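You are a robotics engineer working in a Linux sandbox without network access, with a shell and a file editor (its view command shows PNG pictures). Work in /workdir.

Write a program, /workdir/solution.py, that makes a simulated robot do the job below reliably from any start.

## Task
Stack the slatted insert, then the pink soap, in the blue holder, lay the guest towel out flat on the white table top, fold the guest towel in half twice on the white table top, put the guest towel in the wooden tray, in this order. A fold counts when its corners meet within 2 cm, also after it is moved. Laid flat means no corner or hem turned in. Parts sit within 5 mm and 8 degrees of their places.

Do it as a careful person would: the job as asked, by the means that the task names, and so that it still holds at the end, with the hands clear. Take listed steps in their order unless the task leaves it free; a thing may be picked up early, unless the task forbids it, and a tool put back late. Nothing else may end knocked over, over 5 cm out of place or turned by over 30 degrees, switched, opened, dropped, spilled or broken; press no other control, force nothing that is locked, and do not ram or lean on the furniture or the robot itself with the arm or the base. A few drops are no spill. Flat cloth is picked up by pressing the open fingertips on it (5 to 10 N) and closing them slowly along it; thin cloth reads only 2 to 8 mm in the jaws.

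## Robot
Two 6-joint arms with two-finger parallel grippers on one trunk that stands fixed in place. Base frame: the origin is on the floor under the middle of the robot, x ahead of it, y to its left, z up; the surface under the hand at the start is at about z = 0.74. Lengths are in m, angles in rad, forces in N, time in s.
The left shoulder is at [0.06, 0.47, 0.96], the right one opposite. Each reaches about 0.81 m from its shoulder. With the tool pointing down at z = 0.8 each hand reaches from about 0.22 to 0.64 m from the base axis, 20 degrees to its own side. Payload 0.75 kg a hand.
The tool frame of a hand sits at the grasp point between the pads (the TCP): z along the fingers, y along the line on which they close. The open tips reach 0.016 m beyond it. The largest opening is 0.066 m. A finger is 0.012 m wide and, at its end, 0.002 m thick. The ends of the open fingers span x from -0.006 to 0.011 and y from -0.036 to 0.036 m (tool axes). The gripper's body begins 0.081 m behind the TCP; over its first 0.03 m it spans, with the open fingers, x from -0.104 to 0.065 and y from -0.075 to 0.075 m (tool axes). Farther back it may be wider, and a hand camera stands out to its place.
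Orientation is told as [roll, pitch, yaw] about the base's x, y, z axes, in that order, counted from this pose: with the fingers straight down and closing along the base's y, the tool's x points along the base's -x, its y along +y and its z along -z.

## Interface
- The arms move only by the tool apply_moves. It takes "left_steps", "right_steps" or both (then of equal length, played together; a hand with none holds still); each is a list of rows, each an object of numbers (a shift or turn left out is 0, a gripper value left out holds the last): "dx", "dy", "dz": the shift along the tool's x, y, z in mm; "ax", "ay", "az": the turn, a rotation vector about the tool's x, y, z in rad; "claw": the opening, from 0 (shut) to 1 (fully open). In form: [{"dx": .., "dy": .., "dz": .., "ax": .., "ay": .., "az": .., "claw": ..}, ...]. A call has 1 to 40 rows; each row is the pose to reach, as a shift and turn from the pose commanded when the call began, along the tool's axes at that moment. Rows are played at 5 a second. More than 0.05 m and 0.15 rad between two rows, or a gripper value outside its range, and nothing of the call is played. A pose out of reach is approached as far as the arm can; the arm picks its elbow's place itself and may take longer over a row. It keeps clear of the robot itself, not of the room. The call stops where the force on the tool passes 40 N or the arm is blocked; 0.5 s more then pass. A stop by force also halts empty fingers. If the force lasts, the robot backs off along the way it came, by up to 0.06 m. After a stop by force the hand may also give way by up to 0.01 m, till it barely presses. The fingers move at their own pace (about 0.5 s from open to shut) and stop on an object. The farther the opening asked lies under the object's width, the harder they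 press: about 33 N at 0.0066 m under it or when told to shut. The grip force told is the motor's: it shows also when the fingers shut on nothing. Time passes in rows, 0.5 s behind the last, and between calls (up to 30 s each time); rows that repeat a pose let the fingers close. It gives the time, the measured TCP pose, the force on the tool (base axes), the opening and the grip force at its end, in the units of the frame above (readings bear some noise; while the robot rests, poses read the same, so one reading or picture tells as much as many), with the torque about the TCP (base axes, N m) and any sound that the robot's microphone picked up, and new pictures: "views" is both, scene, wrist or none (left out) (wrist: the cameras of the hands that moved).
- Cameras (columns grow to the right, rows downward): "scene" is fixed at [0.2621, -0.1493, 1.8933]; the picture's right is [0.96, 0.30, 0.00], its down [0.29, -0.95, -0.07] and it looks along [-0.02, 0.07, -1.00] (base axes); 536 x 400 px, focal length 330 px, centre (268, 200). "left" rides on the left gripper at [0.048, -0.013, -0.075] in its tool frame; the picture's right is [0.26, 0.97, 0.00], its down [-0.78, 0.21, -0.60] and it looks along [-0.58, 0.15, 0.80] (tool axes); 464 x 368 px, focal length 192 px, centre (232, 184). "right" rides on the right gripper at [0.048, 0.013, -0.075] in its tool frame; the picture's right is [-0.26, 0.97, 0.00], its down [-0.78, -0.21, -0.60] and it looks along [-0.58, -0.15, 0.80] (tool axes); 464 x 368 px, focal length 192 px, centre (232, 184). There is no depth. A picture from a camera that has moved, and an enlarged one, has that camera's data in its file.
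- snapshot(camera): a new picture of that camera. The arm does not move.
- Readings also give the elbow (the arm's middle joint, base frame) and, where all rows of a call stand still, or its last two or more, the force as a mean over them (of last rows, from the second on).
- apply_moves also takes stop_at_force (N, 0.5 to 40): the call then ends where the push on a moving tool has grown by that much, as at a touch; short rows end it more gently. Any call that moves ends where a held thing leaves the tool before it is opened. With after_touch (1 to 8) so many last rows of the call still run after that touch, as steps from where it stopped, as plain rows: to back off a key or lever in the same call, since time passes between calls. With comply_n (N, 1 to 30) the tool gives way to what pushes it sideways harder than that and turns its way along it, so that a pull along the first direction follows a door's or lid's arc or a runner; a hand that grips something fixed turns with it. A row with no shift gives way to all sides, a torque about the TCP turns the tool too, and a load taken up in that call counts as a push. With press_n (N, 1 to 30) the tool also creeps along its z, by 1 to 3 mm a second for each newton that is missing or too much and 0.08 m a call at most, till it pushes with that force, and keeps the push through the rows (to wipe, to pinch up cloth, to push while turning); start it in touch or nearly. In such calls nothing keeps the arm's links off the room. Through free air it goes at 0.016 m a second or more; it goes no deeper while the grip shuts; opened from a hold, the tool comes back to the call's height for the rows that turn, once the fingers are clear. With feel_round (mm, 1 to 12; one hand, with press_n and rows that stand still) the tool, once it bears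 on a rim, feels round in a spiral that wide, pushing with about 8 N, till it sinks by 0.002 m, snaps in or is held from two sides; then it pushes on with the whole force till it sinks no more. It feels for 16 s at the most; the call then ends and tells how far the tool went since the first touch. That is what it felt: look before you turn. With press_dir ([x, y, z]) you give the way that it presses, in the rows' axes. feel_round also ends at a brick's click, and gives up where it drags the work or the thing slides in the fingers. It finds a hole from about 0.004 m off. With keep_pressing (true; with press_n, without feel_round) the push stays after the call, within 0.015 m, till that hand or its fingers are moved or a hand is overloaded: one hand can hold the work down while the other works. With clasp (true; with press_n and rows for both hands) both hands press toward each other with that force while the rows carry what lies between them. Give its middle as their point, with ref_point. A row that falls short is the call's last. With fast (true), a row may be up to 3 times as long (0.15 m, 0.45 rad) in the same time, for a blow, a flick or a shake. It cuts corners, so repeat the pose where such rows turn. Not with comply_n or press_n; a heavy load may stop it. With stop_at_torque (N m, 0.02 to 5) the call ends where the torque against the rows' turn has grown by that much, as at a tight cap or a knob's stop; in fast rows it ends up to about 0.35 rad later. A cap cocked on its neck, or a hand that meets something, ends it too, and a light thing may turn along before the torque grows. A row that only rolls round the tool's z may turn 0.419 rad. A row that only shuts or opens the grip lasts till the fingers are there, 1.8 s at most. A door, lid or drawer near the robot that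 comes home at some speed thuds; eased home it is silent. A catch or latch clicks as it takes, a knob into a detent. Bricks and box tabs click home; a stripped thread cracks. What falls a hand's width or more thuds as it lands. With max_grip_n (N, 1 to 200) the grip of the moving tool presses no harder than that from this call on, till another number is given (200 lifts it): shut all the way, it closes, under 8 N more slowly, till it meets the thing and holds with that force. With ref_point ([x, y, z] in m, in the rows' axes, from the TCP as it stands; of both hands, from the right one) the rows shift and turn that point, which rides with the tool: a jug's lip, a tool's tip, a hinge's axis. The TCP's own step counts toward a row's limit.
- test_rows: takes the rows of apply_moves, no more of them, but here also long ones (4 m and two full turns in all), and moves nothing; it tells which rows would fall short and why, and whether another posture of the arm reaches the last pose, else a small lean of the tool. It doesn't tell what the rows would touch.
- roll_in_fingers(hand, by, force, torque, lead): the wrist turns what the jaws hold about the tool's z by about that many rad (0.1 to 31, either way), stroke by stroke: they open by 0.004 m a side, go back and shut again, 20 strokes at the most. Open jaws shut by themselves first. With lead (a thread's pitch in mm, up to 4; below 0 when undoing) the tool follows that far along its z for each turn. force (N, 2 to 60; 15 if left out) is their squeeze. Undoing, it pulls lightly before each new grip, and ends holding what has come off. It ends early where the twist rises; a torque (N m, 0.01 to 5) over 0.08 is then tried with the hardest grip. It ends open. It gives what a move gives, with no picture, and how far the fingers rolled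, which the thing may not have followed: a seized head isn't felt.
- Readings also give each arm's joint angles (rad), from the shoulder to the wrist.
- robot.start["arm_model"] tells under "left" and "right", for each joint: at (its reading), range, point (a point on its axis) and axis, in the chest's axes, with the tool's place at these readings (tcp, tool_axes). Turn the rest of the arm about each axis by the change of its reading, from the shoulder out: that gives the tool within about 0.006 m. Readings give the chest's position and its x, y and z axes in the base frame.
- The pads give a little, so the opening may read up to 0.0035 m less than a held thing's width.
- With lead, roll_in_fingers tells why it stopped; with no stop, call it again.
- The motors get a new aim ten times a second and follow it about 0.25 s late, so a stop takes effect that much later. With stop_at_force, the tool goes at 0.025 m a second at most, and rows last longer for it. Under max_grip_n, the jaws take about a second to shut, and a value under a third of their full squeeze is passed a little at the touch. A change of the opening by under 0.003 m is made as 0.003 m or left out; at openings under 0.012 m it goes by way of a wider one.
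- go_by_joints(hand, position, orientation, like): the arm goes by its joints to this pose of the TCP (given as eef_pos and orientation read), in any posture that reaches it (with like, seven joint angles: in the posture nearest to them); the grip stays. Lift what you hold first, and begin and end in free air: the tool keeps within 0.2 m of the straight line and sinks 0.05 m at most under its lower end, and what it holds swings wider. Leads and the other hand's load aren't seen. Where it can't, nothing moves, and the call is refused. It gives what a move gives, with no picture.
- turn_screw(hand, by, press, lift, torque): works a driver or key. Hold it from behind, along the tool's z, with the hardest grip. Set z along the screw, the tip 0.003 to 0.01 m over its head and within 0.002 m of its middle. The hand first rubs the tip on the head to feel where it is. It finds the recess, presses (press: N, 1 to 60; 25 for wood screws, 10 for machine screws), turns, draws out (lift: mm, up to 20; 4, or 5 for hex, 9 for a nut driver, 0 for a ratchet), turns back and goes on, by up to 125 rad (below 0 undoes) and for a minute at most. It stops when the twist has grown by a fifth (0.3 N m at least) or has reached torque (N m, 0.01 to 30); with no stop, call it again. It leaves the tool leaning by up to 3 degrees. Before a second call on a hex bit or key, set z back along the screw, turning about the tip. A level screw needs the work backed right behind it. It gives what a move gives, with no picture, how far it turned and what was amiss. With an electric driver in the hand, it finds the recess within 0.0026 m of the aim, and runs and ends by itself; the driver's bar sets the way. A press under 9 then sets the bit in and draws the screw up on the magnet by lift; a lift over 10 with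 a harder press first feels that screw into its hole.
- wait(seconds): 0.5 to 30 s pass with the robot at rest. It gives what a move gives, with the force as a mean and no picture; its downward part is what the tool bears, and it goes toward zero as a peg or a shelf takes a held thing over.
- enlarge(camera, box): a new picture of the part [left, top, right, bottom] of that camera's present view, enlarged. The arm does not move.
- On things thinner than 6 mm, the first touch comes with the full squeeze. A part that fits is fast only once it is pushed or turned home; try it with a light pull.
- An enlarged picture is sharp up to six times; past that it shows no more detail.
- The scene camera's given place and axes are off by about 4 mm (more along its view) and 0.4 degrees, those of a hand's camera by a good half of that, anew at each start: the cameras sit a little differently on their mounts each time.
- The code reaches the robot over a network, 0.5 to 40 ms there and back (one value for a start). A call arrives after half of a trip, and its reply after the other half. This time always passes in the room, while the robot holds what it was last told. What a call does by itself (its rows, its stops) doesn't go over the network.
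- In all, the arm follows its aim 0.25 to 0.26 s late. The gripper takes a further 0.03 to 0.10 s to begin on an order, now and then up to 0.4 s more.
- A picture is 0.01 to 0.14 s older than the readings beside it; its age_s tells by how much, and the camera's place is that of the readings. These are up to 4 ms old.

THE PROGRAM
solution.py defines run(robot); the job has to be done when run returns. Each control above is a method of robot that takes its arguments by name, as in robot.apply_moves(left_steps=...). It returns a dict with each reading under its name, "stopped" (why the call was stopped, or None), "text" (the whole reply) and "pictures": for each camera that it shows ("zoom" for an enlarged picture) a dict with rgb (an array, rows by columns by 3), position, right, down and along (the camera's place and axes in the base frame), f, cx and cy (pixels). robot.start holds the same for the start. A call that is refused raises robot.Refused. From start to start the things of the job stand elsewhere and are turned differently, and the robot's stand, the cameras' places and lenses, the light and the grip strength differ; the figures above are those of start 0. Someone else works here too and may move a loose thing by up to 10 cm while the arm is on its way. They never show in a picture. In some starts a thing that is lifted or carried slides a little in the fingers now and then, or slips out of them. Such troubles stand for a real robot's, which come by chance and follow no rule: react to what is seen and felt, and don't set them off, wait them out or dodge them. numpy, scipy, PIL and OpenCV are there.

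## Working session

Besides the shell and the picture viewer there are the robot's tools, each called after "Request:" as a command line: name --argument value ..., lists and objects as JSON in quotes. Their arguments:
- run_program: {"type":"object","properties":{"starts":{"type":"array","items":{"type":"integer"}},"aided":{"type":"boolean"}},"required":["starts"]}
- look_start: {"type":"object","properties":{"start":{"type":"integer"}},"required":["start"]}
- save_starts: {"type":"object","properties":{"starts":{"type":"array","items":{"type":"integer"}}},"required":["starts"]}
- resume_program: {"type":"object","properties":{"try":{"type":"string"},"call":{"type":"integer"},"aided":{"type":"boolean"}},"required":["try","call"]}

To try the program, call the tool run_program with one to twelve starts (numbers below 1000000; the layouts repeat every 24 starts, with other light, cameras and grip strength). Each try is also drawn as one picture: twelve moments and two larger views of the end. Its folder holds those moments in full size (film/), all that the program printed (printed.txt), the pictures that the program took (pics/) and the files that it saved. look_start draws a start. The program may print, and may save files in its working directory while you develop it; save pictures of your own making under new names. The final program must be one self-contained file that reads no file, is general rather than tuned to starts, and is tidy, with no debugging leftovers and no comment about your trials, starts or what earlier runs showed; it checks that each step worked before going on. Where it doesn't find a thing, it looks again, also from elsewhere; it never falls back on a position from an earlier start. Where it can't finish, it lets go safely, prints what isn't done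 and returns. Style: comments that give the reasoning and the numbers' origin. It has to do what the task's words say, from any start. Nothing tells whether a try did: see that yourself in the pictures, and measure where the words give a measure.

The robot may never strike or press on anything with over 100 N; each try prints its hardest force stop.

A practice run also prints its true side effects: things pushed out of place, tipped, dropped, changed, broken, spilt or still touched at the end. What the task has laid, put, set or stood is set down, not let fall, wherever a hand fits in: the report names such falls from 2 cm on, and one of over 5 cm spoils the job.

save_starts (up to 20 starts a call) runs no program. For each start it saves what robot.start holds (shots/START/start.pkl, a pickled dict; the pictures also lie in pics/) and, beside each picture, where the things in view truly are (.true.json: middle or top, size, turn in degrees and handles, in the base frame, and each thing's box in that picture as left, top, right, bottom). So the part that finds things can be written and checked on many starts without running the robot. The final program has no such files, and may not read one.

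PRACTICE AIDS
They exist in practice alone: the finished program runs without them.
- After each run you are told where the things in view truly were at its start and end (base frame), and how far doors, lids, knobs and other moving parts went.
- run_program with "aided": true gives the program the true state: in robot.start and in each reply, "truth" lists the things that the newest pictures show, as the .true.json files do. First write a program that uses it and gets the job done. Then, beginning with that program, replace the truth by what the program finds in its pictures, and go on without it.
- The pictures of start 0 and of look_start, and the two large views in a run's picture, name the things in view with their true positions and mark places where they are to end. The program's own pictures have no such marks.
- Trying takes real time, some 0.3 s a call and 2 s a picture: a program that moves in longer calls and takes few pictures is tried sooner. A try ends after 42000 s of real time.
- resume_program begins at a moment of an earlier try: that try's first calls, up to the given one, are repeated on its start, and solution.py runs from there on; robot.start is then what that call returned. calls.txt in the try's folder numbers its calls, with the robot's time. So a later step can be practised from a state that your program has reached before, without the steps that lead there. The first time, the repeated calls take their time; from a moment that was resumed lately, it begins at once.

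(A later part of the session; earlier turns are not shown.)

```bash
cd /workdir && cat dev/parts/1_head.py dev/parts/2_motion.py
```

```text
"""Stack insert and soap in the holder, spread the towel, fold it twice and put it in the tray.

The scene camera's picture is the map; before every touch a hand camera ties the hand to it.
Each stage is a loop of look, act, look again, so a miss, a slip or a moved thing is met by
going on from what is then seen.

A pose is [x, y, z, yaw, lean x, lean y]: the point between the fingertips, the heading of the
gripper's front (the side opposite its camera) and the way in which the fingers lean.
A spot is [x, y, yaw]: the middle of a thing and the heading of its long side.
"""
from collections import namedtuple
from contextlib import suppress
from copy import copy
from itertools import combinations

import cv2
import numpy as np
from scipy.ndimage import map_coordinates
from scipy.optimize import least_squares
from scipy.spatial import cKDTree
from scipy.spatial.transform import Rotation as Rot

TABLE_Z = 0.74


class Setback(Exception):
    """A step did not work; the hands let go and the stage looks again."""


# ------------------------------------------------------------------ plane geometry

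def unit(v):
    v = np.asarray(v, float)
    return v / max(np.linalg.norm(v), 1e-9)


def heading(v):
    return float(np.arctan2(v[1], v[0]))


def along(angle):
    return np.array([np.cos(angle), np.sin(angle)])


def across(angle):
    return along(angle + np.pi / 2)


def wrap(angle, period=2 * np.pi):
    return (angle + period / 2) % period - period / 2


def dist(a, b):
    return float(np.hypot(a[0] - b[0], a[1] - b[1]))


def cross(a, b):
    return a[..., 0] * b[..., 1] - a[..., 1] * b[..., 0]


def off_segment(points, a, b):
    """Distances of points from the segment a-b; the arguments broadcast."""
    share = np.sum((points - a) * (b - a), -1) / np.maximum(np.sum((b - a) ** 2, -1), 1e-12)
    return np.linalg.norm(points - a - np.clip(share, 0, 1)[..., None] * (b - a), axis=-1)


def area(outline):
    return cv2.contourArea(outline.astype(np.float32))


def hull(points):
    return points[cv2.convexHull(points.astype(np.float32), returnPoints=False)[:, 0]]


def resampled(outline, spacing):
    ring = np.vstack([outline, outline[:1]])
    run = np.r_[0, np.cumsum(np.linalg.norm(np.diff(ring, axis=0), axis=1))]
    stops = np.arange(0, run[-1], spacing)
    return np.c_[np.interp(stops, run, ring[:, 0]), np.interp(stops, run, ring[:, 1])]


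def fit_line(points):
    """A point on the line and its direction; points over 1.5 mm off count less."""
    vx, vy, x, y = cv2.fitLine((points * 1000).astype(np.float32), cv2.DIST_HUBER, 1.5, 0.01, 0.001).ravel()
    return np.array([x, y], float) / 1000, np.array([vx, vy], float)


def meet(a, b):
    return a[0] + a[1] * cross(b[0] - a[0], b[1]) / (cross(a[1], b[1]) or 1e-9)


def bounding_box(outline):
    """Spot, length and width of the smallest rectangle round an outline."""
    (x, y), (w, h), degrees = cv2.minAreaRect((outline * 1000).astype(np.float32))
    angle = wrap(np.radians(degrees) + (np.pi / 2 if h > w else 0), np.pi)
    return np.array([x / 1000, y / 1000, angle]), max(w, h) / 1000, min(w, h) / 1000


def quadrangle(outline):
    """Where lines through an outline's four sides meet: near left, near right, far right, far left."""
    spot, length, width = bounding_box(outline)
    d, lines = outline - spot[:2], []
    for k in range(4):
        out = along(spot[2] + k * np.pi / 2)
        span, depth = (width, length) if k % 2 == 0 else (length, width)
        side = outline[(d @ out > depth / 4) & (abs(cross(out, d)) < span / 2 - 0.02)]
        lines.append(fit_line(side) if len(side) > 5 else (spot[:2] + out * depth / 2, across(heading(out))))
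    corners = np.array([meet(lines[k - 1], lines[k]) for k in range(4)])
    right, left = (pair[np.argsort(pair[:, 0])] for pair in np.split(corners[np.argsort(corners[:, 1])], 2))
    return np.array([left[0], right[0], right[1], left[1]])
# ------------------------------------------------------------------ the arms

HANDS = LEFT, RIGHT = 'left', 'right'
SIDE, OTHER = {LEFT: 1.0, RIGHT: -1.0}, {LEFT: RIGHT, RIGHT: LEFT}
SHOULDER = {h: np.array([0.06, 0.47 * SIDE[h], 0.96]) for h in HANDS}
UPPER_ARM, FOREARM, WRIST_TO_TCP, ELBOW_BEND = 0.3059, 0.300, 0.1997, 0.1963  # from the arm model's joint points
STRETCH, SHOULDER_STOP = 0.587, 1.21  # the farthest that the wrist gets from the shoulder; that joint's range
TIP, OPEN = 0.016, 0.066  # how far the fingertips reach beyond the TCP; the full opening
DOWN = np.diag([-1.0, 1.0, -1.0])  # the tool's axes at orientation zero
GRIP = 15.0  # N: holds cloth and parts, and neither kinks the one nor dents the other

# Per joint, as measured from commands against readings: the lag by friction (rad) and the stiffness (N m/rad).
FRICTION = np.array([0.005, 0.011, 0.011, 0.002, 0.006, 0.008])
STIFFNESS = np.array([43.0, 265.0, 227.0, 10.4, 37.0, 10.4])
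# An arm's bias is how far its six joints stand from their readings, and how far the map is shifted
# against it. The first row is its spread at the start, the second its change from place to place.
BIAS_SPREAD = np.array([0.020, 0.015, 0.015, 0.070, 0.020, 0.100, 0.008, 0.008, 0.005])
BIAS_DRIFT = np.array([0.002, 0.002, 0.002, 0.008, 0.005, 0.008, 0.002, 0.002, 0.001])


def pose(xy, z, yaw, lean=(0.0, 0.0)):
    return np.array([xy[0], xy[1], z, yaw, lean[0], lean[1]], float)


def shifted(p, dx=0.0, dy=0.0, dz=0.0):
    return p + [dx, dy, dz, 0, 0, 0]


def at_height(p, z):
    return shifted(p, dz=z - p[2])


def azimuth(hand, xy):
    return heading(np.asarray(xy)[:2] - SHOULDER[hand][:2])


def easy_yaw(hand, xy, yaw, period=2 * np.pi):
    """Of the yaws that come to the same, the one that twists the wrist least."""
    return azimuth(hand, xy) + wrap(yaw - azimuth(hand, xy), period)


def frame(p):
    """A pose as TCP and tool axes."""
    axes = (Rot.from_rotvec([p[5], -p[4], 0]) * Rot.from_euler('z', p[3])).as_matrix() @ DOWN
    return p[:3] - TIP * axes[:, 2], axes


def step_between(a, b):
    """Shift and turn from one frame to another, in the first one's axes."""
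    return (b[0] - a[0]) @ a[1], Rot.from_matrix(a[1].T @ b[1]).as_rotvec()


def inverse(hand, tcp, axes):
    w = tcp - WRIST_TO_TCP * axes[:, 2] - SHOULDER[hand]
    elbow = np.arccos(np.clip((w @ w - UPPER_ARM ** 2 - FOREARM ** 2) / (2 * UPPER_ARM * FOREARM), -1, 1))
    upper = np.arctan2(np.hypot(w[0], w[1]), w[2]) - heading([UPPER_ARM, 0] + FOREARM * along(elbow))
    m = Rot.from_euler('ZY', [heading(w), upper + elbow]).as_matrix().T @ axes
    return np.array([heading(w), upper - ELBOW_BEND, elbow + ELBOW_BEND,
                     heading(m[:, 2]), np.arccos(np.clip(m[2, 2], -1, 1)), np.arctan2(m[2, 1], -m[2, 0])])


def forward(hand, q):
    upper = Rot.from_euler('ZY', [q[0], q[1] + ELBOW_BEND]).as_matrix()
    fore = Rot.from_euler('ZY', [q[0], q[1] + q[2]]).as_matrix()
    axes = fore @ Rot.from_euler('ZYZ', q[3:]).as_matrix()
    return SHOULDER[hand] + UPPER_ARM * upper[:, 2] + FOREARM * fore[:, 2] + WRIST_TO_TCP * axes[:, 2], axes


def sag(q):
    """What shoulder and elbow need on top of their angles to carry the arm, fitted to readings at rest."""
    upper, fore = np.sin(q[1] + ELBOW_BEND), np.sin(q[1] + q[2])
    return np.array([0, -0.012 * upper - 0.010 * fore, -0.011 * fore, 0, 0, 0])


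def yielding(hand, q, force):
    """What the joints need on top of their angles to press down with that force."""
    if not force:
        return np.zeros(6)
    levers = (np.array([forward(hand, q + d)[0][2] for d in np.eye(6) * 1e-4]) - forward(hand, q)[0][2]) / 1e-4
    return -force * levers / STIFFNESS


def stretch(hand, p):
    tcp, axes = frame(p)
    return np.linalg.norm(tcp - WRIST_TO_TCP * axes[:, 2] - SHOULDER[hand])


def reachable(hand, p, spare=0.0):
    return stretch(hand, p) <= STRETCH - spare and inverse(hand, *frame(p))[1] <= SHOULDER_STOP


def within_reach(hand, p):
    """The pose, leaning away from the shoulder by as much more as the arm needs to get there."""
    out = np.r_[0, 0, 0, 0, along(azimuth(hand, p))]
    low, high = 0.0, 0.0 if stretch(hand, p) <= STRETCH else 1.3
    while high - low > 1e-3:
        middle = (low + high) / 2
        low, high = (low, middle) if stretch(hand, p + out * middle) <= STRETCH else (middle, high)
    return p + out * high


class Arms:
    """Moves the hands through poses of the map, allowing for soft joints and for false readings."""

    def __init__(self, robot):
        self.robot, self.reply = robot, robot.wait(seconds=0.5)
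        self.bias = {h: np.zeros(9) for h in HANDS}
        self.doubt = {h: np.diag(BIAS_SPREAD ** 2) for h in HANDS}
        self.aim, self.command, self.lag = {}, {}, {}
        self.holding, self.adrift = set(), set()
        for h in HANDS:
            self.anchor(h)

    def reading(self, hand):
        axes = Rot.from_euler('xyz', self.reply[hand + '_orientation']).as_matrix() @ DOWN
        return np.array(self.reply[hand + '_eef_pos'], float), axes

    def true_frame(self, hand, bias):
        tcp, axes = forward(hand, inverse(hand, *self.reading(hand)) + bias[:6])
        return tcp + bias[6:], axes

    def where(self, hand):
        tcp, axes = self.true_frame(hand, self.bias[hand])
        tip, lean = tcp + TIP * axes[:, 2], unit(axes[:2, 2]) * np.arccos(np.clip(-axes[2, 2], -1, 1))
        upright = Rot.from_rotvec([-lean[1], lean[0], 0]).as_matrix() @ axes @ DOWN
        return pose(tip, tip[2], easy_yaw(hand, tip, heading(upright[:, 0])), lean)

    def gap(self, hand):
        return self.reply[hand + '_finger_gap']

    def joints(self, hand, p):
        """What the joints read when the hand is at that pose."""
        bias = self.bias[hand]
        return inverse(hand, *frame(within_reach(hand, shifted(p, *-bias[6:])))) - bias[:6]

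    def anchor(self, hand):
        """Rows count from the commanded pose, which no reading tells; this reckons it from the hand's place."""
        q = inverse(hand, *self.reading(hand))
        self.command[hand], self.aim[hand], self.lag[hand] = forward(hand, q + sag(q)), self.where(hand), np.zeros(6)

    def row(self, hand, goal, gap):
        shift, turn = step_between(self.command[hand], goal)
        row = dict(zip(('dx', 'dy', 'dz', 'ax', 'ay', 'az'), np.r_[shift * 1000, turn].tolist()))
        return row if gap is None else {**row, 'claw': gap / OPEN}

    def play(self, frames, gap=None):
        """Commands a list of frames for each hand, halving steps that are too long for a row. Any stop is a setback."""
        frames, k = {h: [self.command[h]] + f for h, f in frames.items()}, 1
        while k < max(map(len, frames.values())):
            steps = {h: step_between(f[k - 1], f[k]) for h, f in frames.items()}
            if all(np.linalg.norm(shift) < 0.048 and np.linalg.norm(turn) < 0.14 for shift, turn in steps.values()):
                k += 1
                continue
            for h, f in frames.items():
                f.insert(k, ((f[k - 1][0] + f[k][0]) / 2, f[k - 1][1] @ Rot.from_rotvec(steps[h][1] / 2).as_matrix()))
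        for i in range(1, k, 40):
            rows = {h + '_steps': [self.row(h, goal, gap) for goal in f[i:i + 40]] for h, f in frames.items()}
            self.reply = self.robot.apply_moves(max_grip_n=GRIP, **rows)
            stop = self.reply['stopped']
            for h, f in frames.items():
                self.command[h] = f[i:i + 40][-1]
                if stop or any(key.startswith(h + ' hand out of reach') for key in self.reply):
                    log('  !!', h, stop, [v for k, v in self.reply.items() if 'out of reach' in k], self.aim[h], self.where(h))  #D
                    self.anchor(h)
                    self.adrift.add(h)
            if stop:
                raise Setback(f'the move stopped: {stop}')

    def move(self, paths, step=0.03, gap=None, force=0.0):
        """Takes each hand through its poses in step with the other, by so much a row, pressing down with that force."""
        paths = {h: np.vstack([self.aim[h], p]) for h, p in paths.items()}
        legs = np.diff(list(paths.values()), axis=1)
        turns = abs(legs[..., 3]) + np.linalg.norm(legs[..., 4:], axis=2)
        counts = np.maximum(np.linalg.norm(legs[..., :3], axis=2) / step, turns / 0.1).max(0).astype(int) + 1
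        frames = {h: [] for h in paths}
        for h, path in paths.items():
            last = self.joints(h, path[0])
            for p in np.vstack([np.linspace(a, b, n + 1)[1:] for a, b, n in zip(path, path[1:], counts)]):
                q = self.joints(h, p)
                self.lag[h] = np.clip(self.lag[h] + (q - last) * 4, -FRICTION, FRICTION)  # lead each joint on its way
                frames[h].append(forward(h, q + sag(q) + self.lag[h] + yielding(h, q, force)))
                last = q
            self.aim[h] = path[-1]
        self.play(frames, gap)

    def settle(self, hand):
        """Nudges the joints that friction has left short, till the hand is within 1.5 mm."""
        for _ in range(3):
            if np.linalg.norm((self.where(hand) - self.aim[hand])[:3]) <= 0.0015:
                break
            want, command = self.joints(hand, self.aim[hand]), inverse(hand, *self.command[hand])
            error = want - inverse(hand, *self.reading(hand))
            breakaway = want + sag(want) + np.sign(error) * FRICTION * 0.8
            goal = np.where((breakaway - command - error) * error > 0, breakaway, command + error)
            self.play({hand: [forward(hand, np.where(abs(error) > 0.0015, goal, command))]})

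    def bear(self, hands, force):
        """Sinks with a push of 2 N till the hands rest on something, then presses with that force."""
        for _ in range(25):
            before = {h: self.where(h)[2] for h in hands}
            self.aim.update({h: at_height(self.aim[h], before[h]) for h in hands})
            self.move({h: shifted(self.aim[h], dz=-0.001) for h in hands}, force=2.0)
            if all(before[h] - self.where(h)[2] < 0.0005 for h in hands):
                break
        for h in hands:
            self.aim[h], self.lag[h] = at_height(self.aim[h], self.where(h)[2]), np.zeros(6)
        self.move({h: self.aim[h] for h in hands}, force=force)

    def jaws(self, hands, gap):
        self.reply = self.robot.apply_moves(max_grip_n=GRIP, **{h + '_steps': [{'claw': gap / OPEN}] for h in hands})
        self.holding = self.holding - set(hands) if gap else self.holding | set(hands)

    def park(self, hands=HANDS, place=(0.06, 0.25)):
        """Lifts the hands clear and takes them over the robot's own platform, where they hide nothing."""
        goals = {h: pose([place[0], place[1] * SIDE[h]], 0.97, -1.2 * SIDE[h]) for h in hands}
        paths = {h: [at_height(self.aim[h], max(self.aim[h][2], 0.87)), at_height((self.aim[h] + p) / 2, p[2]), p]
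                 for h, p in goals.items() if dist(self.aim[h], p) > 0.02}
        if paths:
            self.move(paths)
        for h, p in goals.items():
            if h in self.adrift or self.reply[h + '_joint angles'][5] < 0:  # a lost command or a flipped wrist
                tcp, axes = self.command[h]
                posture = np.insert(self.joints(h, p) * [-SIDE[h], 1, 1, -SIDE[h], 1, -SIDE[h]], 2, 0)
                self.reply = self.robot.go_by_joints(hand=h, position=tcp.tolist(), like=posture.tolist(),
                                                     orientation=Rot.from_matrix(axes @ DOWN).as_euler('xyz').tolist())
                self.adrift.discard(h)

    def let_go(self):
        """Sets down whatever is held, where it is, and parks."""
        for h in HANDS:
            self.aim[h] = self.where(h)
        for h in sorted(self.holding):
            with suppress(Setback, self.robot.Refused):
                if self.gap(h) > 0.001:
                    self.move({h: at_height(self.aim[h], min(self.aim[h][2], 0.78))}, step=0.015)
                if self.gap(h) > 0.03:
                    self.bear([h], 0.0)
            self.jaws([h], min(self.gap(h) + 0.03, OPEN))
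        with suppress(Setback, self.robot.Refused):
            self.park()
```

```bash
cd /workdir && cat dev/parts/3_vision.py
```

```text
# ------------------------------------------------------------------ pictures

# Sizes and corner radii as measured in enlarged pictures. A tint is (ln G/R, ln B/G) less that
# of the table's white, which makes it the same under every light and in every camera.
Shape = namedtuple('Shape', 'length width height radius profile tint')
Cloth = namedtuple('Cloth', 'view outline own z')  # the outline runs anticlockwise, a point every 2 mm
# A profile lists (height, how far the ends stand back there, how far the sides do).
SHAPES = {'holder': Shape(0.092, 0.066, 0.016, 0.015, [(0, 0.003, 0.003), (0.012, 0, 0), (0.016, 0.0015, 0.0015)], (0.20, 0.23)),
          'insert': Shape(0.074, 0.050, 0.017, 0.001, [(0, 0.010, 0.001), (0.011, 0, 0), (0.017, 0, 0)], (-0.19, -0.26)),
          'soap': Shape(0.070, 0.045, 0.026, 0.007, [(0, 0.004, 0.004), (0.005, 0, 0), (0.021, 0, 0), (0.026, 0.004, 0.004)], (-0.25, 0.06)),
          'tray': Shape(0.325, 0.190, 0.022, 0.014, [(0, 0.003, 0.003), (0.022, 0, 0)], (-0.21, -0.13))}
DARKEST = {'holder': -2.2, 'insert': -1.5, 'soap': -1.2, 'tray': -1.9, 'towel': -2.7}  # ln of brightness against white
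COVERS = {'holder': ('insert', 'soap', 'towel'), 'insert': ('soap', 'towel'), 'soap': ('towel',), 'tray': ('towel',)}
SEAT = {'insert': TABLE_Z + 0.006, 'soap': TABLE_Z + 0.023}  # the holder's floor, and the top of the insert on it
TOWEL_LENGTH, TOWEL_WIDTH = 0.397, 0.275
LAYER = 0.005  # each layer of the towel lies this much higher than the one under it


def shell(thing, spot, floor):
    """Points whose hull is the thing, standing at that spot and height."""
    s = SHAPES[thing]
    out = along(np.radians(np.add.outer([0, 90, 180, 270], [1, 30, 60, 89]).ravel())).T
    ring = np.sign(out) * (np.array([s.length, s.width]) / 2 - s.radius) + out * s.radius
    axes = np.array([along(spot[2]), across(spot[2])])
    return np.vstack([np.c_[spot[:2] + (ring - np.sign(out) * back) @ axes, np.full(len(ring), floor + z)]
                      for z, *back in s.profile])


def floor_under(thing, spot, spots):
    """The height at which a thing stands: that of its seat if it is over the holder."""
    return SEAT[thing] if thing in SEAT and 'holder' in spots and dist(spot, spots['holder']) < 0.04 else TABLE_Z


def solve(misfit, doubt, noise):
    """The numbers with the least misfit, given that they lie about zero with the covariance doubt;
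    and their covariance afterwards. Neighbouring edge points err alike, so all of them together weigh
    as much as 25 independent ones; those that are off by many times the noise count less and less."""
    root = np.linalg.cholesky(doubt)

    def weighted(x, width):
        r = misfit(root @ x) / noise
        return np.r_[np.sign(r) * width * np.sqrt(np.log1p((r / width) ** 2) * 25 / len(r)), x]

    x = np.zeros(len(doubt))
    for width in (20, 2):  # first with all points in play, then with those that agree
        result = least_squares(weighted, x, args=(width,), max_nfev=25, ftol=1e-4)
        x = result.x
    return root @ x, root @ np.linalg.inv(result.jac.T @ result.jac) @ root.T


class View:
    """One picture, with its camera's geometry and its pixels sorted by colour."""

    def __init__(self, picture, white=None):
        self.origin = np.array(picture['position'], float)
        self.axes = np.array([picture['right'], picture['down'], picture['along']], float)
        self.focal, self.centre = picture['f'], np.array([picture['cx'], picture['cy']]) - 0.5
        log = np.log(cv2.GaussianBlur(np.asarray(picture['rgb'], np.float32), (0, 0), 0.8) + 3)
        tone = np.dstack([log[..., 1] - log[..., 0], log[..., 2] - log[..., 1], log.mean(2)])
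        if white is None:  # the table is the brightest of what has hardly any colour
            plain = tone[np.hypot(tone[..., 0] + 0.04, tone[..., 1] + 0.08) < 0.2]
            white = np.median(plain[plain[:, 2] >= np.percentile(plain[:, 2], 80)], 0)
        self.white, self.tint, self.light = white, (tone - white)[..., :2], (tone - white)[..., 2]
        # The robot is a dark, bluish grey. An outline next to it or to the picture's border is not a thing's own.
        dark = (np.linalg.norm(self.tint, axis=2) < 0.16) & (self.light < np.where(self.tint[..., 1] > 0.05, -0.7, -1.0))
        dark = cv2.morphologyEx(dark.astype(np.uint8), cv2.MORPH_OPEN, np.ones((5, 5), np.uint8))
        dark[[0, -1]] = dark[:, [0, -1]] = 1
        self.hidden = cv2.dilate(dark, np.ones((9, 9), np.uint8)) > 0

    def pixel(self, points):
        d = (np.asarray(points) - self.origin) @ self.axes.T
        return self.centre + self.focal * d[..., :2] / np.maximum(d[..., 2:], 1e-3)

    def ground(self, pixels, z):
        ray = (pixels - self.centre) / self.focal @ self.axes[:2] + self.axes[2]
        return self.origin[:2] + ray[..., :2] * (z - self.origin[2]) / np.minimum(ray[..., 2:], -0.02)

    def grain(self, xy):
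        """The size of a pixel on the table."""
        return max((np.r_[xy[:2], TABLE_Z + 0.015] - self.origin) @ self.axes[2], 0.03) / self.focal

    def carried(self, old, new):
        """The same picture, had the hand that bears the camera been at the new frame instead of the old."""
        view, turn = copy(self), new[1] @ old[1].T
        view.origin, view.axes = new[0] + turn @ (self.origin - old[0]), self.axes @ turn.T
        return view

    def sample(self, image, points, z=TABLE_Z):
        """An image's values at points of the table; NaN where they are out of view."""
        uv = self.pixel(np.concatenate([points, np.full_like(points[..., :1], z)], -1))
        return map_coordinates(image, [uv[..., 1], uv[..., 0]], output=float, order=1, cval=np.nan)

    def mask(self, thing):
        if thing == 'towel':  # teal, tint (0.54, 0.06)
            mask = (self.tint[..., 0] > 0.2) & (self.tint[..., 1] < 0.5 * self.tint[..., 0] + 0.02)
        else:  # an edge pixel mixes the thing's tint with white: the same hue, in part
            tint = np.array(SHAPES[thing].tint)
            share = self.tint @ tint / (tint @ tint)
            mask = (share > 0.42) & (abs(cross(unit(tint), self.tint)) < 0.03 + 0.07 * share)
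        mask &= self.light > DARKEST[thing]
        mask = cv2.morphologyEx(mask.astype(np.uint8), cv2.MORPH_OPEN, np.ones((3, 3), np.uint8))
        slot = 0.006 if thing == 'insert' else 0.0  # bridges the slots between the slats
        size = 2 * int(slot * self.focal / (self.origin[2] - TABLE_Z)) + 3
        return cv2.morphologyEx(mask, cv2.MORPH_CLOSE, np.ones((size, size), np.uint8))

    def contours(self, thing):
        """Outlines of the patches in a thing's colour, largest first. The two woods are so alike
        that single pixels do not tell them apart; the median hue of a whole patch does."""
        mask, found = self.mask(thing), []
        patches = cv2.findContours(mask, cv2.RETR_EXTERNAL, cv2.CHAIN_APPROX_NONE)[0]
        for contour in sorted(patches, key=len, reverse=True)[:20]:
            inside = cv2.drawContours(np.zeros_like(mask), [contour], 0, 1, -1) & mask > 0
            tint = np.median(self.tint[inside], 0)
            if len(contour) > 15 and thing in ('towel', max(SHAPES, key=lambda name: unit(SHAPES[name].tint) @ tint)):
                found.append(contour[:, 0].astype(float))
        return found

    def own(self, pixels, covers=()):
        """Which pixels of an outline do not border on the robot or on a thing in front."""
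        hidden = self.hidden.copy()
        for thing in covers:
            hidden |= cv2.dilate(self.mask(thing), np.ones((9, 9), np.uint8)) > 0
        column, row = np.round(pixels).astype(int).T
        return ~hidden[row, column]

    def edge(self, thing, near):
        """Pixels on the outline of a rigid thing near that place, spaced at a hundredth of its girth."""
        shape = SHAPES[thing]
        pieces = [c for c in self.contours(thing)
                  if dist(self.ground(c.mean(0), TABLE_Z + 0.015), near) < shape.length / 2 + 0.025]
        if not pieces:
            return np.zeros((0, 2))
        ring = resampled(hull(np.vstack(pieces)), (shape.length + shape.width) / 50 / self.grain(near))
        slack = np.linalg.norm(ring[:, None] - np.vstack(pieces), axis=2).min(1)  # large where the hull spans a gap
        return ring[self.own(ring, COVERS[thing]) & (slack < 2 + 0.004 / self.grain(near))]

    def misfit(self, points, edge):
        """How far pixels of an edge lie outside the outline of some points, in metres."""
        ring = hull(self.pixel(points))
        sides = np.roll(ring, -1, 0) - ring
        sides /= np.maximum(np.linalg.norm(sides, axis=1, keepdims=True), 1e-9)
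        return (cross(edge[:, None] - ring, sides).max(1) + 0.5) * self.grain(points.mean(0))  # contours run inside

    def fit(self, thing, near, floor):
        """The spot of a thing near that spot, and the share of its girth that bears it out."""
        edge, best = self.edge(thing, near), (None, 0.0)
        for spot in (near, near + [0, 0, np.pi / 2]) if len(edge) > 15 else ():
            def misfit(change):
                return self.misfit(shell(thing, spot + change, floor), edge)

            change = solve(misfit, np.diag([0.05, 0.05, 0.5]) ** 2, 0.0005 + self.grain(near) / 2)[0]
            good = abs(misfit(change)) < 0.002 + self.grain(near)
            score = (good.sum() - 0.5 * (~good).sum()) / 100
            if score > best[1]:
                best = spot + change, score
        return best


class Eyes:
    """Finds things for the map, and ties the hands to it."""

    def __init__(self, arms):
        self.arms, self.robot, self.white, self.whole = arms, arms.robot, {}, {}
        arms.park()
        view = self.view()
        xs, ys = np.arange(0.1, 0.85, 0.01), np.arange(-0.4, 0.9, 0.01)
        self.grid = np.dstack(np.meshgrid(xs, ys, indexing='ij'))
        # The table stands square to the robot. Floor and wall are darker than its top by 0.35 or more.
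        light = view.sample(view.light, self.grid)
        self.near_edge = xs[np.argmax(np.mean(light[:, ys < 0.4] > -0.45, axis=1) > 0.3)]
        drop = np.median(np.nan_to_num(light[xs > 0.3, :-2] - light[xs > 0.3, 2:]), axis=0) * (ys[2:] > 0.3)
        self.left_edge = ys[np.argmax(drop)] if drop.max() > 0.15 else ys[-1]

    def view(self, camera='scene', centre=None, half=0.0):
        """A new picture; with a centre, an enlarged one of the table that far round it."""
        if centre is None:
            picture = self.robot.snapshot(camera=camera)['pictures'][camera]
        else:
            whole = self.whole[camera]
            middle, size = whole.pixel(np.r_[centre[:2], TABLE_Z + 0.015]), np.array(whole.light.shape[::-1])
            reach = max(half / whole.grain(centre), 30)  # six times is as sharp as it gets
            box = np.r_[np.clip(middle - reach, 0, size - 30), np.clip(middle + reach, 30, size)]
            picture = self.robot.enlarge(camera=camera, box=[int(b) for b in box])['pictures']['zoom']
        view = View(picture, self.white.get(camera))
        self.white[camera] = view.white
        if camera in HANDS:
            view = view.carried(self.arms.reading(camera), self.arms.true_frame(camera, self.arms.bias[camera]))
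        if centre is None:
            self.whole[camera] = view
        return view

    def outlooks(self):
        """Cameras to look with: the scene's with the arms out of the way in two manners, then the hands' from high up."""
        for place in ((0.06, 0.25), (0.27, 0.47)):
            self.arms.park(place=place)
            yield 'scene'
        for hand, y in ((LEFT, 0.42), (LEFT, 0.15), (RIGHT, -0.1), (RIGHT, -0.4)):
            self.arms.park()
            self.arms.move({hand: pose([0.36, y], 1.05, 0)})
            yield hand

    def survey(self, camera, things):
        """The spots of those things that a camera shows, each taken from an enlarged picture."""
        whole, places, best = self.view(camera), [], {}
        for thing in things:
            for contour in whole.contours(thing):
                spot, length, _ = bounding_box(whole.ground(contour, TABLE_Z + 0.015))
                on_table = self.near_edge < spot[0] < 0.9 and -0.7 < spot[1] < self.left_edge
                if on_table and 0.4 < length / SHAPES[thing].length < 1.7 and all(dist(spot, p) > 0.02 for p in places):
                    places.append(spot)
                    close = self.view(camera, spot, SHAPES[thing].length / 2 + 0.05)
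                    for name in things:  # from the bottom of the stack up, so that each one's floor is known
                        seen, score = close.fit(name, spot, floor_under(name, spot, {n: b[0] for n, b in best.items()}))
                        if score > best.get(name, (None, 0.4))[1]:
                            best[name] = seen, score
        check(camera, best)  #D
        return {name: spot for name, (spot, _) in best.items()}

    def find(self, needed, things=('holder', 'insert', 'soap')):
        spots = {}
        for camera in self.outlooks():
            spots = {**self.survey(camera, things), **spots}
            if all(name in spots for name in needed):
                return spots
        raise Setback('cannot find the ' + ' and the '.join(name for name in needed if name not in spots))

    def clutter(self):
        """Points that the last scene picture does not show as bare table."""
        view = self.whole['scene']
        bare = (view.sample(view.light, self.grid) > -0.6) & (view.sample(np.linalg.norm(view.tint, axis=2), self.grid) < 0.12)
        return self.grid[~bare | (self.grid[..., 1] > self.left_edge)]

    def cloth(self, z, camera='scene'):
        """The towel as a camera shows it, taking its edge to lie at that height; None if it is not in view."""
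        view = self.view(camera)
        for enlarged in (False, True):
            patches = [(c, view.ground(c, z)) for c in view.contours('towel')]
            patches = [(c, o) for c, o in patches if 0.1 < o[:, 0].mean() < 0.9 and abs(o[:, 1].mean()) < 0.7]
            if not patches:
                return None
            contour, outline = max(patches, key=lambda patch: area(patch[1]))
            if not enlarged:
                middle = bounding_box(outline)[0]
                view = self.view(camera, middle, abs(contour - view.pixel(np.r_[middle[:2], z])).max() * view.grain(middle) + 0.025)
        outline = resampled(outline if cv2.contourArea(outline.astype(np.float32), True) > 0 else outline[::-1], 0.002)
        return Cloth(view, outline, view.sample(view.hidden.astype(float), outline, z) == 0, z)

    def find_cloth(self, z):
        for camera in self.outlooks():
            cloth = self.cloth(z, camera)
            if cloth and cloth.own.mean() > 0.6 and area(cloth.outline) > 0.01:
                check_cloth(cloth)  #D
                return cloth
        raise Setback('cannot find the towel')

    def tie(self, hand, view, misfit, noise):
        """Corrects an arm's bias till its camera sees an outline where the map has it (a Kalman step).
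        Where no likely bias makes the two agree, it leaves the bias alone and gives False."""
        arms, bias = self.arms, self.arms.bias[hand]
        old = arms.true_frame(hand, bias)

        def rest(change):
            return misfit(view.carried(old, arms.true_frame(hand, bias + change)))

        change, doubt = solve(rest, arms.doubt[hand] + np.diag(BIAS_DRIFT ** 2), noise)
        agreed = np.median(abs(rest(change))) < 2 * noise and dist(arms.true_frame(hand, bias + change)[0], old[0]) < 0.025
        before = arms.where(hand); arms.bias[hand] = bias + change; after = arms.where(hand); arms.bias[hand] = bias  #D
        log('  tie', hand[0], agreed, mm(after - before), 'rest', mm(np.percentile(abs(rest(change)), [50, 90])), len(rest(change)))  #D
        if agreed:
            arms.bias[hand], arms.doubt[hand] = bias + change, doubt
        return agreed

    def tie_to_thing(self, hand, thing, spot, floor=TABLE_Z):
        view = self.view(hand)
        seen, score = view.fit(thing, spot, floor)
        log('  sees', thing, seen is not None and mm(seen - spot), round(score, 2))  #D
        # Cameras and readings together err by up to 2.5 cm and 0.2 rad; more than that is the thing's own move.
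        if score < 0.15 or dist(seen, spot) > 0.03 or abs(wrap(seen[2] - spot[2], np.pi)) > 0.3:
            raise Setback(f'the {thing} is not where it was')
        points, edge = shell(thing, spot, floor), view.edge(thing, seen)
        self.tie(hand, view, lambda v: v.misfit(points, edge), 0.0005 + view.grain(spot) / 2)

    def hover(self, hand, p, thing, spot, floor=TABLE_Z, height=0.065):
        """Comes in over a pose, higher than the crumpled towel, and ties the open hand to the thing under it."""
        aim, over = self.arms.aim[hand], at_height(shifted(p, *-p[4:] * 0.05), floor + height)
        self.arms.move({hand: [at_height(aim, max(aim[2], 0.86)), at_height(over, max(over[2], 0.86)), over]}, gap=OPEN)
        self.tie_to_thing(hand, thing, spot, floor)

    def tie_to_cloth(self, hand, cloth, xy):
        """Goes by the towel's edge within 9 cm of the place that is to be touched."""
        view, outline = self.view(hand), cloth.outline
        tree, sides = cKDTree(outline), np.roll(outline, -2, 0) - np.roll(outline, 2, 0)
        sides /= np.maximum(np.linalg.norm(sides, axis=1, keepdims=True), 1e-9)
        edge = np.vstack(view.contours('towel') + [np.zeros((0, 2))])[::3]
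        seen = view.ground(edge, cloth.z)
        edge = edge[view.own(edge) & (np.linalg.norm(seen - xy[:2], axis=1) < 0.09) & cloth.own[tree.query(seen)[1]]]

        def misfit(v):
            points = v.ground(edge, cloth.z)
            nearest = tree.query(points)[1]
            return cross(points - outline[nearest], sides[nearest])

        agreed = len(edge) > 20 and self.tie(hand, view, misfit, 0.0015)
        if not agreed and not view.sample(view.mask('towel'), xy[None, :2], cloth.z) > 0:
            raise Setback('the towel is not where it was')
```

```bash
cd /workdir && cat dev/parts/4_stack.py
```

```text
# ------------------------------------------------------------------ holder, insert and soap

OVER_RIM = TABLE_Z + SHAPES['holder'].height + 0.002  # fingertips that open any lower wedge in the holder and lift it


def mismatch(a, b):
    """Distance and angle between two spots of things that look the same when turned end for end."""
    return dist(a, b), abs(wrap(a[2] - b[2], np.pi))


def grasp_pose(thing, spot, floor):
    """Upright, closing across the short side. The holder is as wide as the open jaws, so it is taken by its wall."""
    wall = 0.031 if thing == 'holder' else 0.0
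    z = floor + (0.006 if thing == 'soap' else 0.008)
    return pose(spot[:2] + across(spot[2]) * wall, z if floor == TABLE_Z else max(z, OVER_RIM), easy_yaw(LEFT, spot, spot[2], np.pi))


def pushing_pose(holder, way):
    """Pose and opening with which both fingertips meet the holder at once, 22 mm to each side of the line of push.
    The fingers widen upwards, so they lean by 0.35 rad to stay off the soap."""
    ring = resampled(hull(shell('holder', np.r_[0, 0, holder[2]], 0)[:, :2]), 0.001)
    rear = ring[ring @ along(way) < 0]
    right, left = (rear[np.argmin(abs(rear @ across(way) - side))] for side in (-0.022, 0.022))
    yaw = easy_yaw(LEFT, holder, heading(left - right) - np.pi / 2)
    return pose(holder[:2] + (left + right) / 2 - along(yaw) * 0.004, TABLE_Z + 0.008, yaw, along(yaw) * 0.35), dist(left, right)


class Stack:
    """Builds the stack with the left hand, which must stand upright to seat a part. Where the holder is too far
    for that, or in the towel's way, it is borrowed: set down elsewhere while empty, and pushed home afterwards."""

    def __init__(self, arms, eyes, towel):
        self.arms, self.eyes, self.towel = arms, eyes, towel
        self.home = None  # where the holder stood before it was borrowed
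        self.grid = eyes.grid[::2, ::2].reshape(-1, 2)

    @staticmethod
    def beyond(xy):
        """How far a place lies outside the reach of the upright left hand, with 15 mm to spare for its bias."""
        return np.linalg.norm(xy[..., :2] - SHOULDER[LEFT][:2], axis=-1) - (STRETCH - 0.015)

    def crowding(self, thing, spot, starts, ends):
        """By how much a thing would come too near to others on each of some straight ways."""
        radius = np.hypot(*SHAPES[thing][:2]) / 2
        clutter = self.eyes.clutter()
        clutter = clutter[np.linalg.norm(clutter - spot[:2], axis=1) > radius + 0.02]  # its top is seen displaced
        return np.array([max(radius + 0.015 - off_segment(clutter, a, b).min(), 0) for a, b in zip(starts, ends)])

    def free_spot(self, thing, spot, sliding):
        """The nearest free place in reach; to slide there, the way must be free too."""
        places = self.grid[self.beyond(self.grid) < -0.015]
        cost = np.linalg.norm(places - spot[:2], axis=1) + 20 * self.crowding(thing, spot, places, places)
        if sliding:
            cost += 5 * self.crowding(thing, spot, [spot[:2]] * len(places), places)
        return np.r_[places[np.argmin(cost)], spot[2]]

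    def berth(self, holder):
        """The place to stack at: in reach, free, out of the towel's way, and with room behind it to push the holder home."""
        places = self.grid[(self.beyond(self.grid) < 0) & (self.grid[:, 1] < self.eyes.left_edge - 0.07)]
        places = np.array([p for p in places if not self.towel.needs(np.r_[p, self.home[2]]) and
                           reachable(LEFT, pushing_pose(np.r_[p, self.home[2]], heading(self.home[:2] - p))[0])])
        crowding = self.crowding('holder', holder, places, places)
        return np.r_[places[np.argmin(np.linalg.norm(places - self.home[:2], axis=1) + 10 * crowding)], self.home[2]]

    def slide(self, thing, spot, goal, top):
        """Draws a thing over the table with two fingertips on its top, which a leaning hand can do from afar."""
        arms, hand = self.arms, min(HANDS, key=lambda h: max(dist(SHOULDER[h], spot), dist(SHOULDER[h], goal)))
        yaw = azimuth(hand, spot)
        start, end = (within_reach(hand, pose(s, top, yaw, along(yaw) * 0.2)) for s in (spot, goal))
        log('slide', thing, hand, start, end)  #D
        self.eyes.hover(hand, start, thing, spot)
        arms.move({hand: [shifted(start, dz=0.035), shifted(start, dz=0.012)]}, step=0.006, gap=0.025)
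        arms.bear([hand], 2.0)
        arms.move({hand: at_height(end, arms.aim[hand][2])}, step=0.008, force=2.0)
        arms.move({hand: shifted(arms.aim[hand], dz=0.03)}, step=0.01)

    def carry(self, thing, spots, goal, seat=None):
        """Lifts a thing just clear of the others, so that a slip is no fall, and sets it down at a spot or in its seat."""
        arms, spot = self.arms, spots[thing].copy()
        floor = floor_under(thing, spot, spots)
        spot[2] = azimuth(LEFT, spot) + np.pi / 2 + wrap(spot[2] - azimuth(LEFT, spot) - np.pi / 2, np.pi)  # near wall
        grasp = grasp_pose(thing, spot, floor)
        log('carry', thing, spot, goal)  #D
        self.eyes.hover(LEFT, grasp, thing, spot, floor)
        arms.move({LEFT: shifted(grasp, dz=0.028)}, step=0.01, gap=0.025 if thing == 'holder' else OPEN)
        arms.settle(LEFT)
        arms.move({LEFT: grasp}, step=0.005)
        arms.settle(LEFT)
        arms.jaws([LEFT], 0.0)
        width, taken_at = arms.gap(LEFT), arms.where(LEFT)[2]
        log('  gap', width, 'z', mm(taken_at - floor), arms.reply['left_contact_force'])  #D
        if abs(width - (0.005 if thing == 'holder' else SHAPES[thing].width)) > 0.004:
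            raise Setback(f'the jaws did not close on the {thing}')
        turn = wrap(goal[2] - spot[2], np.pi)
        place = grasp_pose(thing, np.r_[goal[:2], spot[2] + turn], TABLE_Z)
        place[2] = taken_at - floor + (seat or TABLE_Z)
        if thing == 'holder':  # a part may go in end for end, but the holder keeps its heading
            place[3] = grasp[3] + turn
        heap = self.eyes.whole['scene'].sample(self.eyes.whole['scene'].mask('towel'), np.linspace(spot[:2], goal[:2]))
        height = taken_at - floor + TABLE_Z + (0.09 if np.nansum(heap) > 2 else 0.05 if thing == 'holder' else 0.04)
        arms.move({LEFT: at_height(grasp, height)}, step=0.01)
        if seat:  # what is held hides the table under it, so the holder is sighted from beside it
            aside = across(place[3]) * np.copysign(0.085, across(place[3]) @ (SHOULDER[LEFT][:2] - goal[:2]))
            arms.move({LEFT: at_height(shifted(place, *aside - along(place[3]) * 0.01), height)}, step=0.02)
            self.eyes.tie_to_thing(LEFT, 'holder', goal)
        arms.move({LEFT: at_height(place, height)}, step=0.02)
        arms.move({LEFT: shifted(place, dz=0.014)}, step=0.005)
        arms.settle(LEFT)
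        if seat:  # the part may have slid in the fingers
            hand = arms.where(LEFT)
            held, score = self.eyes.view(LEFT).fit(thing, hand[[0, 1, 3]], seat + hand[2] - place[2])
            log('  held', held is not None and mm(np.r_[held[:2] - hand[:2], wrap(held[2] - hand[3], np.pi)]), round(score, 2))  #D
            if score > 0.3 and dist(held, hand) < 0.025:
                place = shifted(place, *hand[:2] - held[:2])
                arms.move({LEFT: shifted(place, dz=0.012)}, step=0.005)
                arms.settle(LEFT)
        arms.move({LEFT: at_height(place, max(place[2], OVER_RIM if seat else 0))}, step=0.004)
        log('  down', mm(arms.where(LEFT) - place), arms.gap(LEFT), arms.reply['left_contact_force'])  #D
        arms.jaws([LEFT], width + 0.014)
        if arms.gap(LEFT) < width + 0.011:  # the tips have met the holder's walls after all
            log('  WEDGED', arms.gap(LEFT))  #D
            arms.jaws([LEFT], width + 0.002)
        arms.move({LEFT: shifted(arms.aim[LEFT], dz=0.04)}, step=0.008)

    def seat(self, part):
        """Takes the next step towards seating a part. True once it is seen to sit."""
        spots = self.eyes.find(['holder', part])
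        holder = self.towel.stack = spots['holder']
        offset, angle = mismatch(spots[part], holder)
        if offset < 0.003 and angle < 0.09:  # the task's 5 mm and 8 degrees, less what a picture may be off
            return True
        thing, goal = part, holder
        if offset > 0.04 and (self.beyond(holder) > 0.01 or self.towel.needs(holder, slack=0.01)):
            self.home = holder if self.home is None else self.home
            thing, goal = 'holder', self.berth(holder)
            for other in {part, 'soap'} & set(spots):
                if dist(spots[other], goal) < 0.095:
                    thing, goal = other, self.free_spot(other, spots[other], False)
        if thing == 'holder' and part == 'soap':  # the insert in it leaves no room for a finger, but takes it along
            self.slide(thing, holder, goal, SEAT['soap'])
        elif self.beyond(spots[thing]) > (0.02 if offset < 0.04 else 0.01):
            top = SEAT['insert'] if thing == 'holder' else TABLE_Z + SHAPES[thing].height
            self.slide(thing, spots[thing], self.free_spot(thing, spots[thing], True), top)
        else:
            self.carry(thing, spots, goal, SEAT[part] if goal is holder else None)
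        return False

    def bring_home(self):
        """Pushes a borrowed holder back. True once it is seen well inside the 5 cm and 30 degrees that are allowed."""
        if self.home is None:
            return True
        arms = self.arms
        holder = self.towel.stack = self.eyes.find(['holder'])['holder']
        offset, angle = mismatch(holder, self.home)
        if offset < 0.035 and angle < 0.4:
            self.home = None
            return True
        way = heading(self.home - holder)
        touch, gap = pushing_pose(holder, way)
        start = shifted(touch, *along(way) * -0.015)
        log('push', holder, self.home, start, gap)  #D
        self.eyes.hover(LEFT, pose(holder, 0, start[3]), 'holder', holder, height=0.11)
        arms.move({LEFT: shifted(start, *-start[4:] * 0.08, 0.08)}, gap=gap)
        arms.move({LEFT: start}, step=0.008)
        arms.settle(LEFT)
        arms.move({LEFT: shifted(touch, *along(way) * (offset - 0.015))}, step=0.006)
        arms.move({LEFT: shifted(arms.aim[LEFT], *along(way) * -0.03, 0.02)}, step=0.008)
        return False
```

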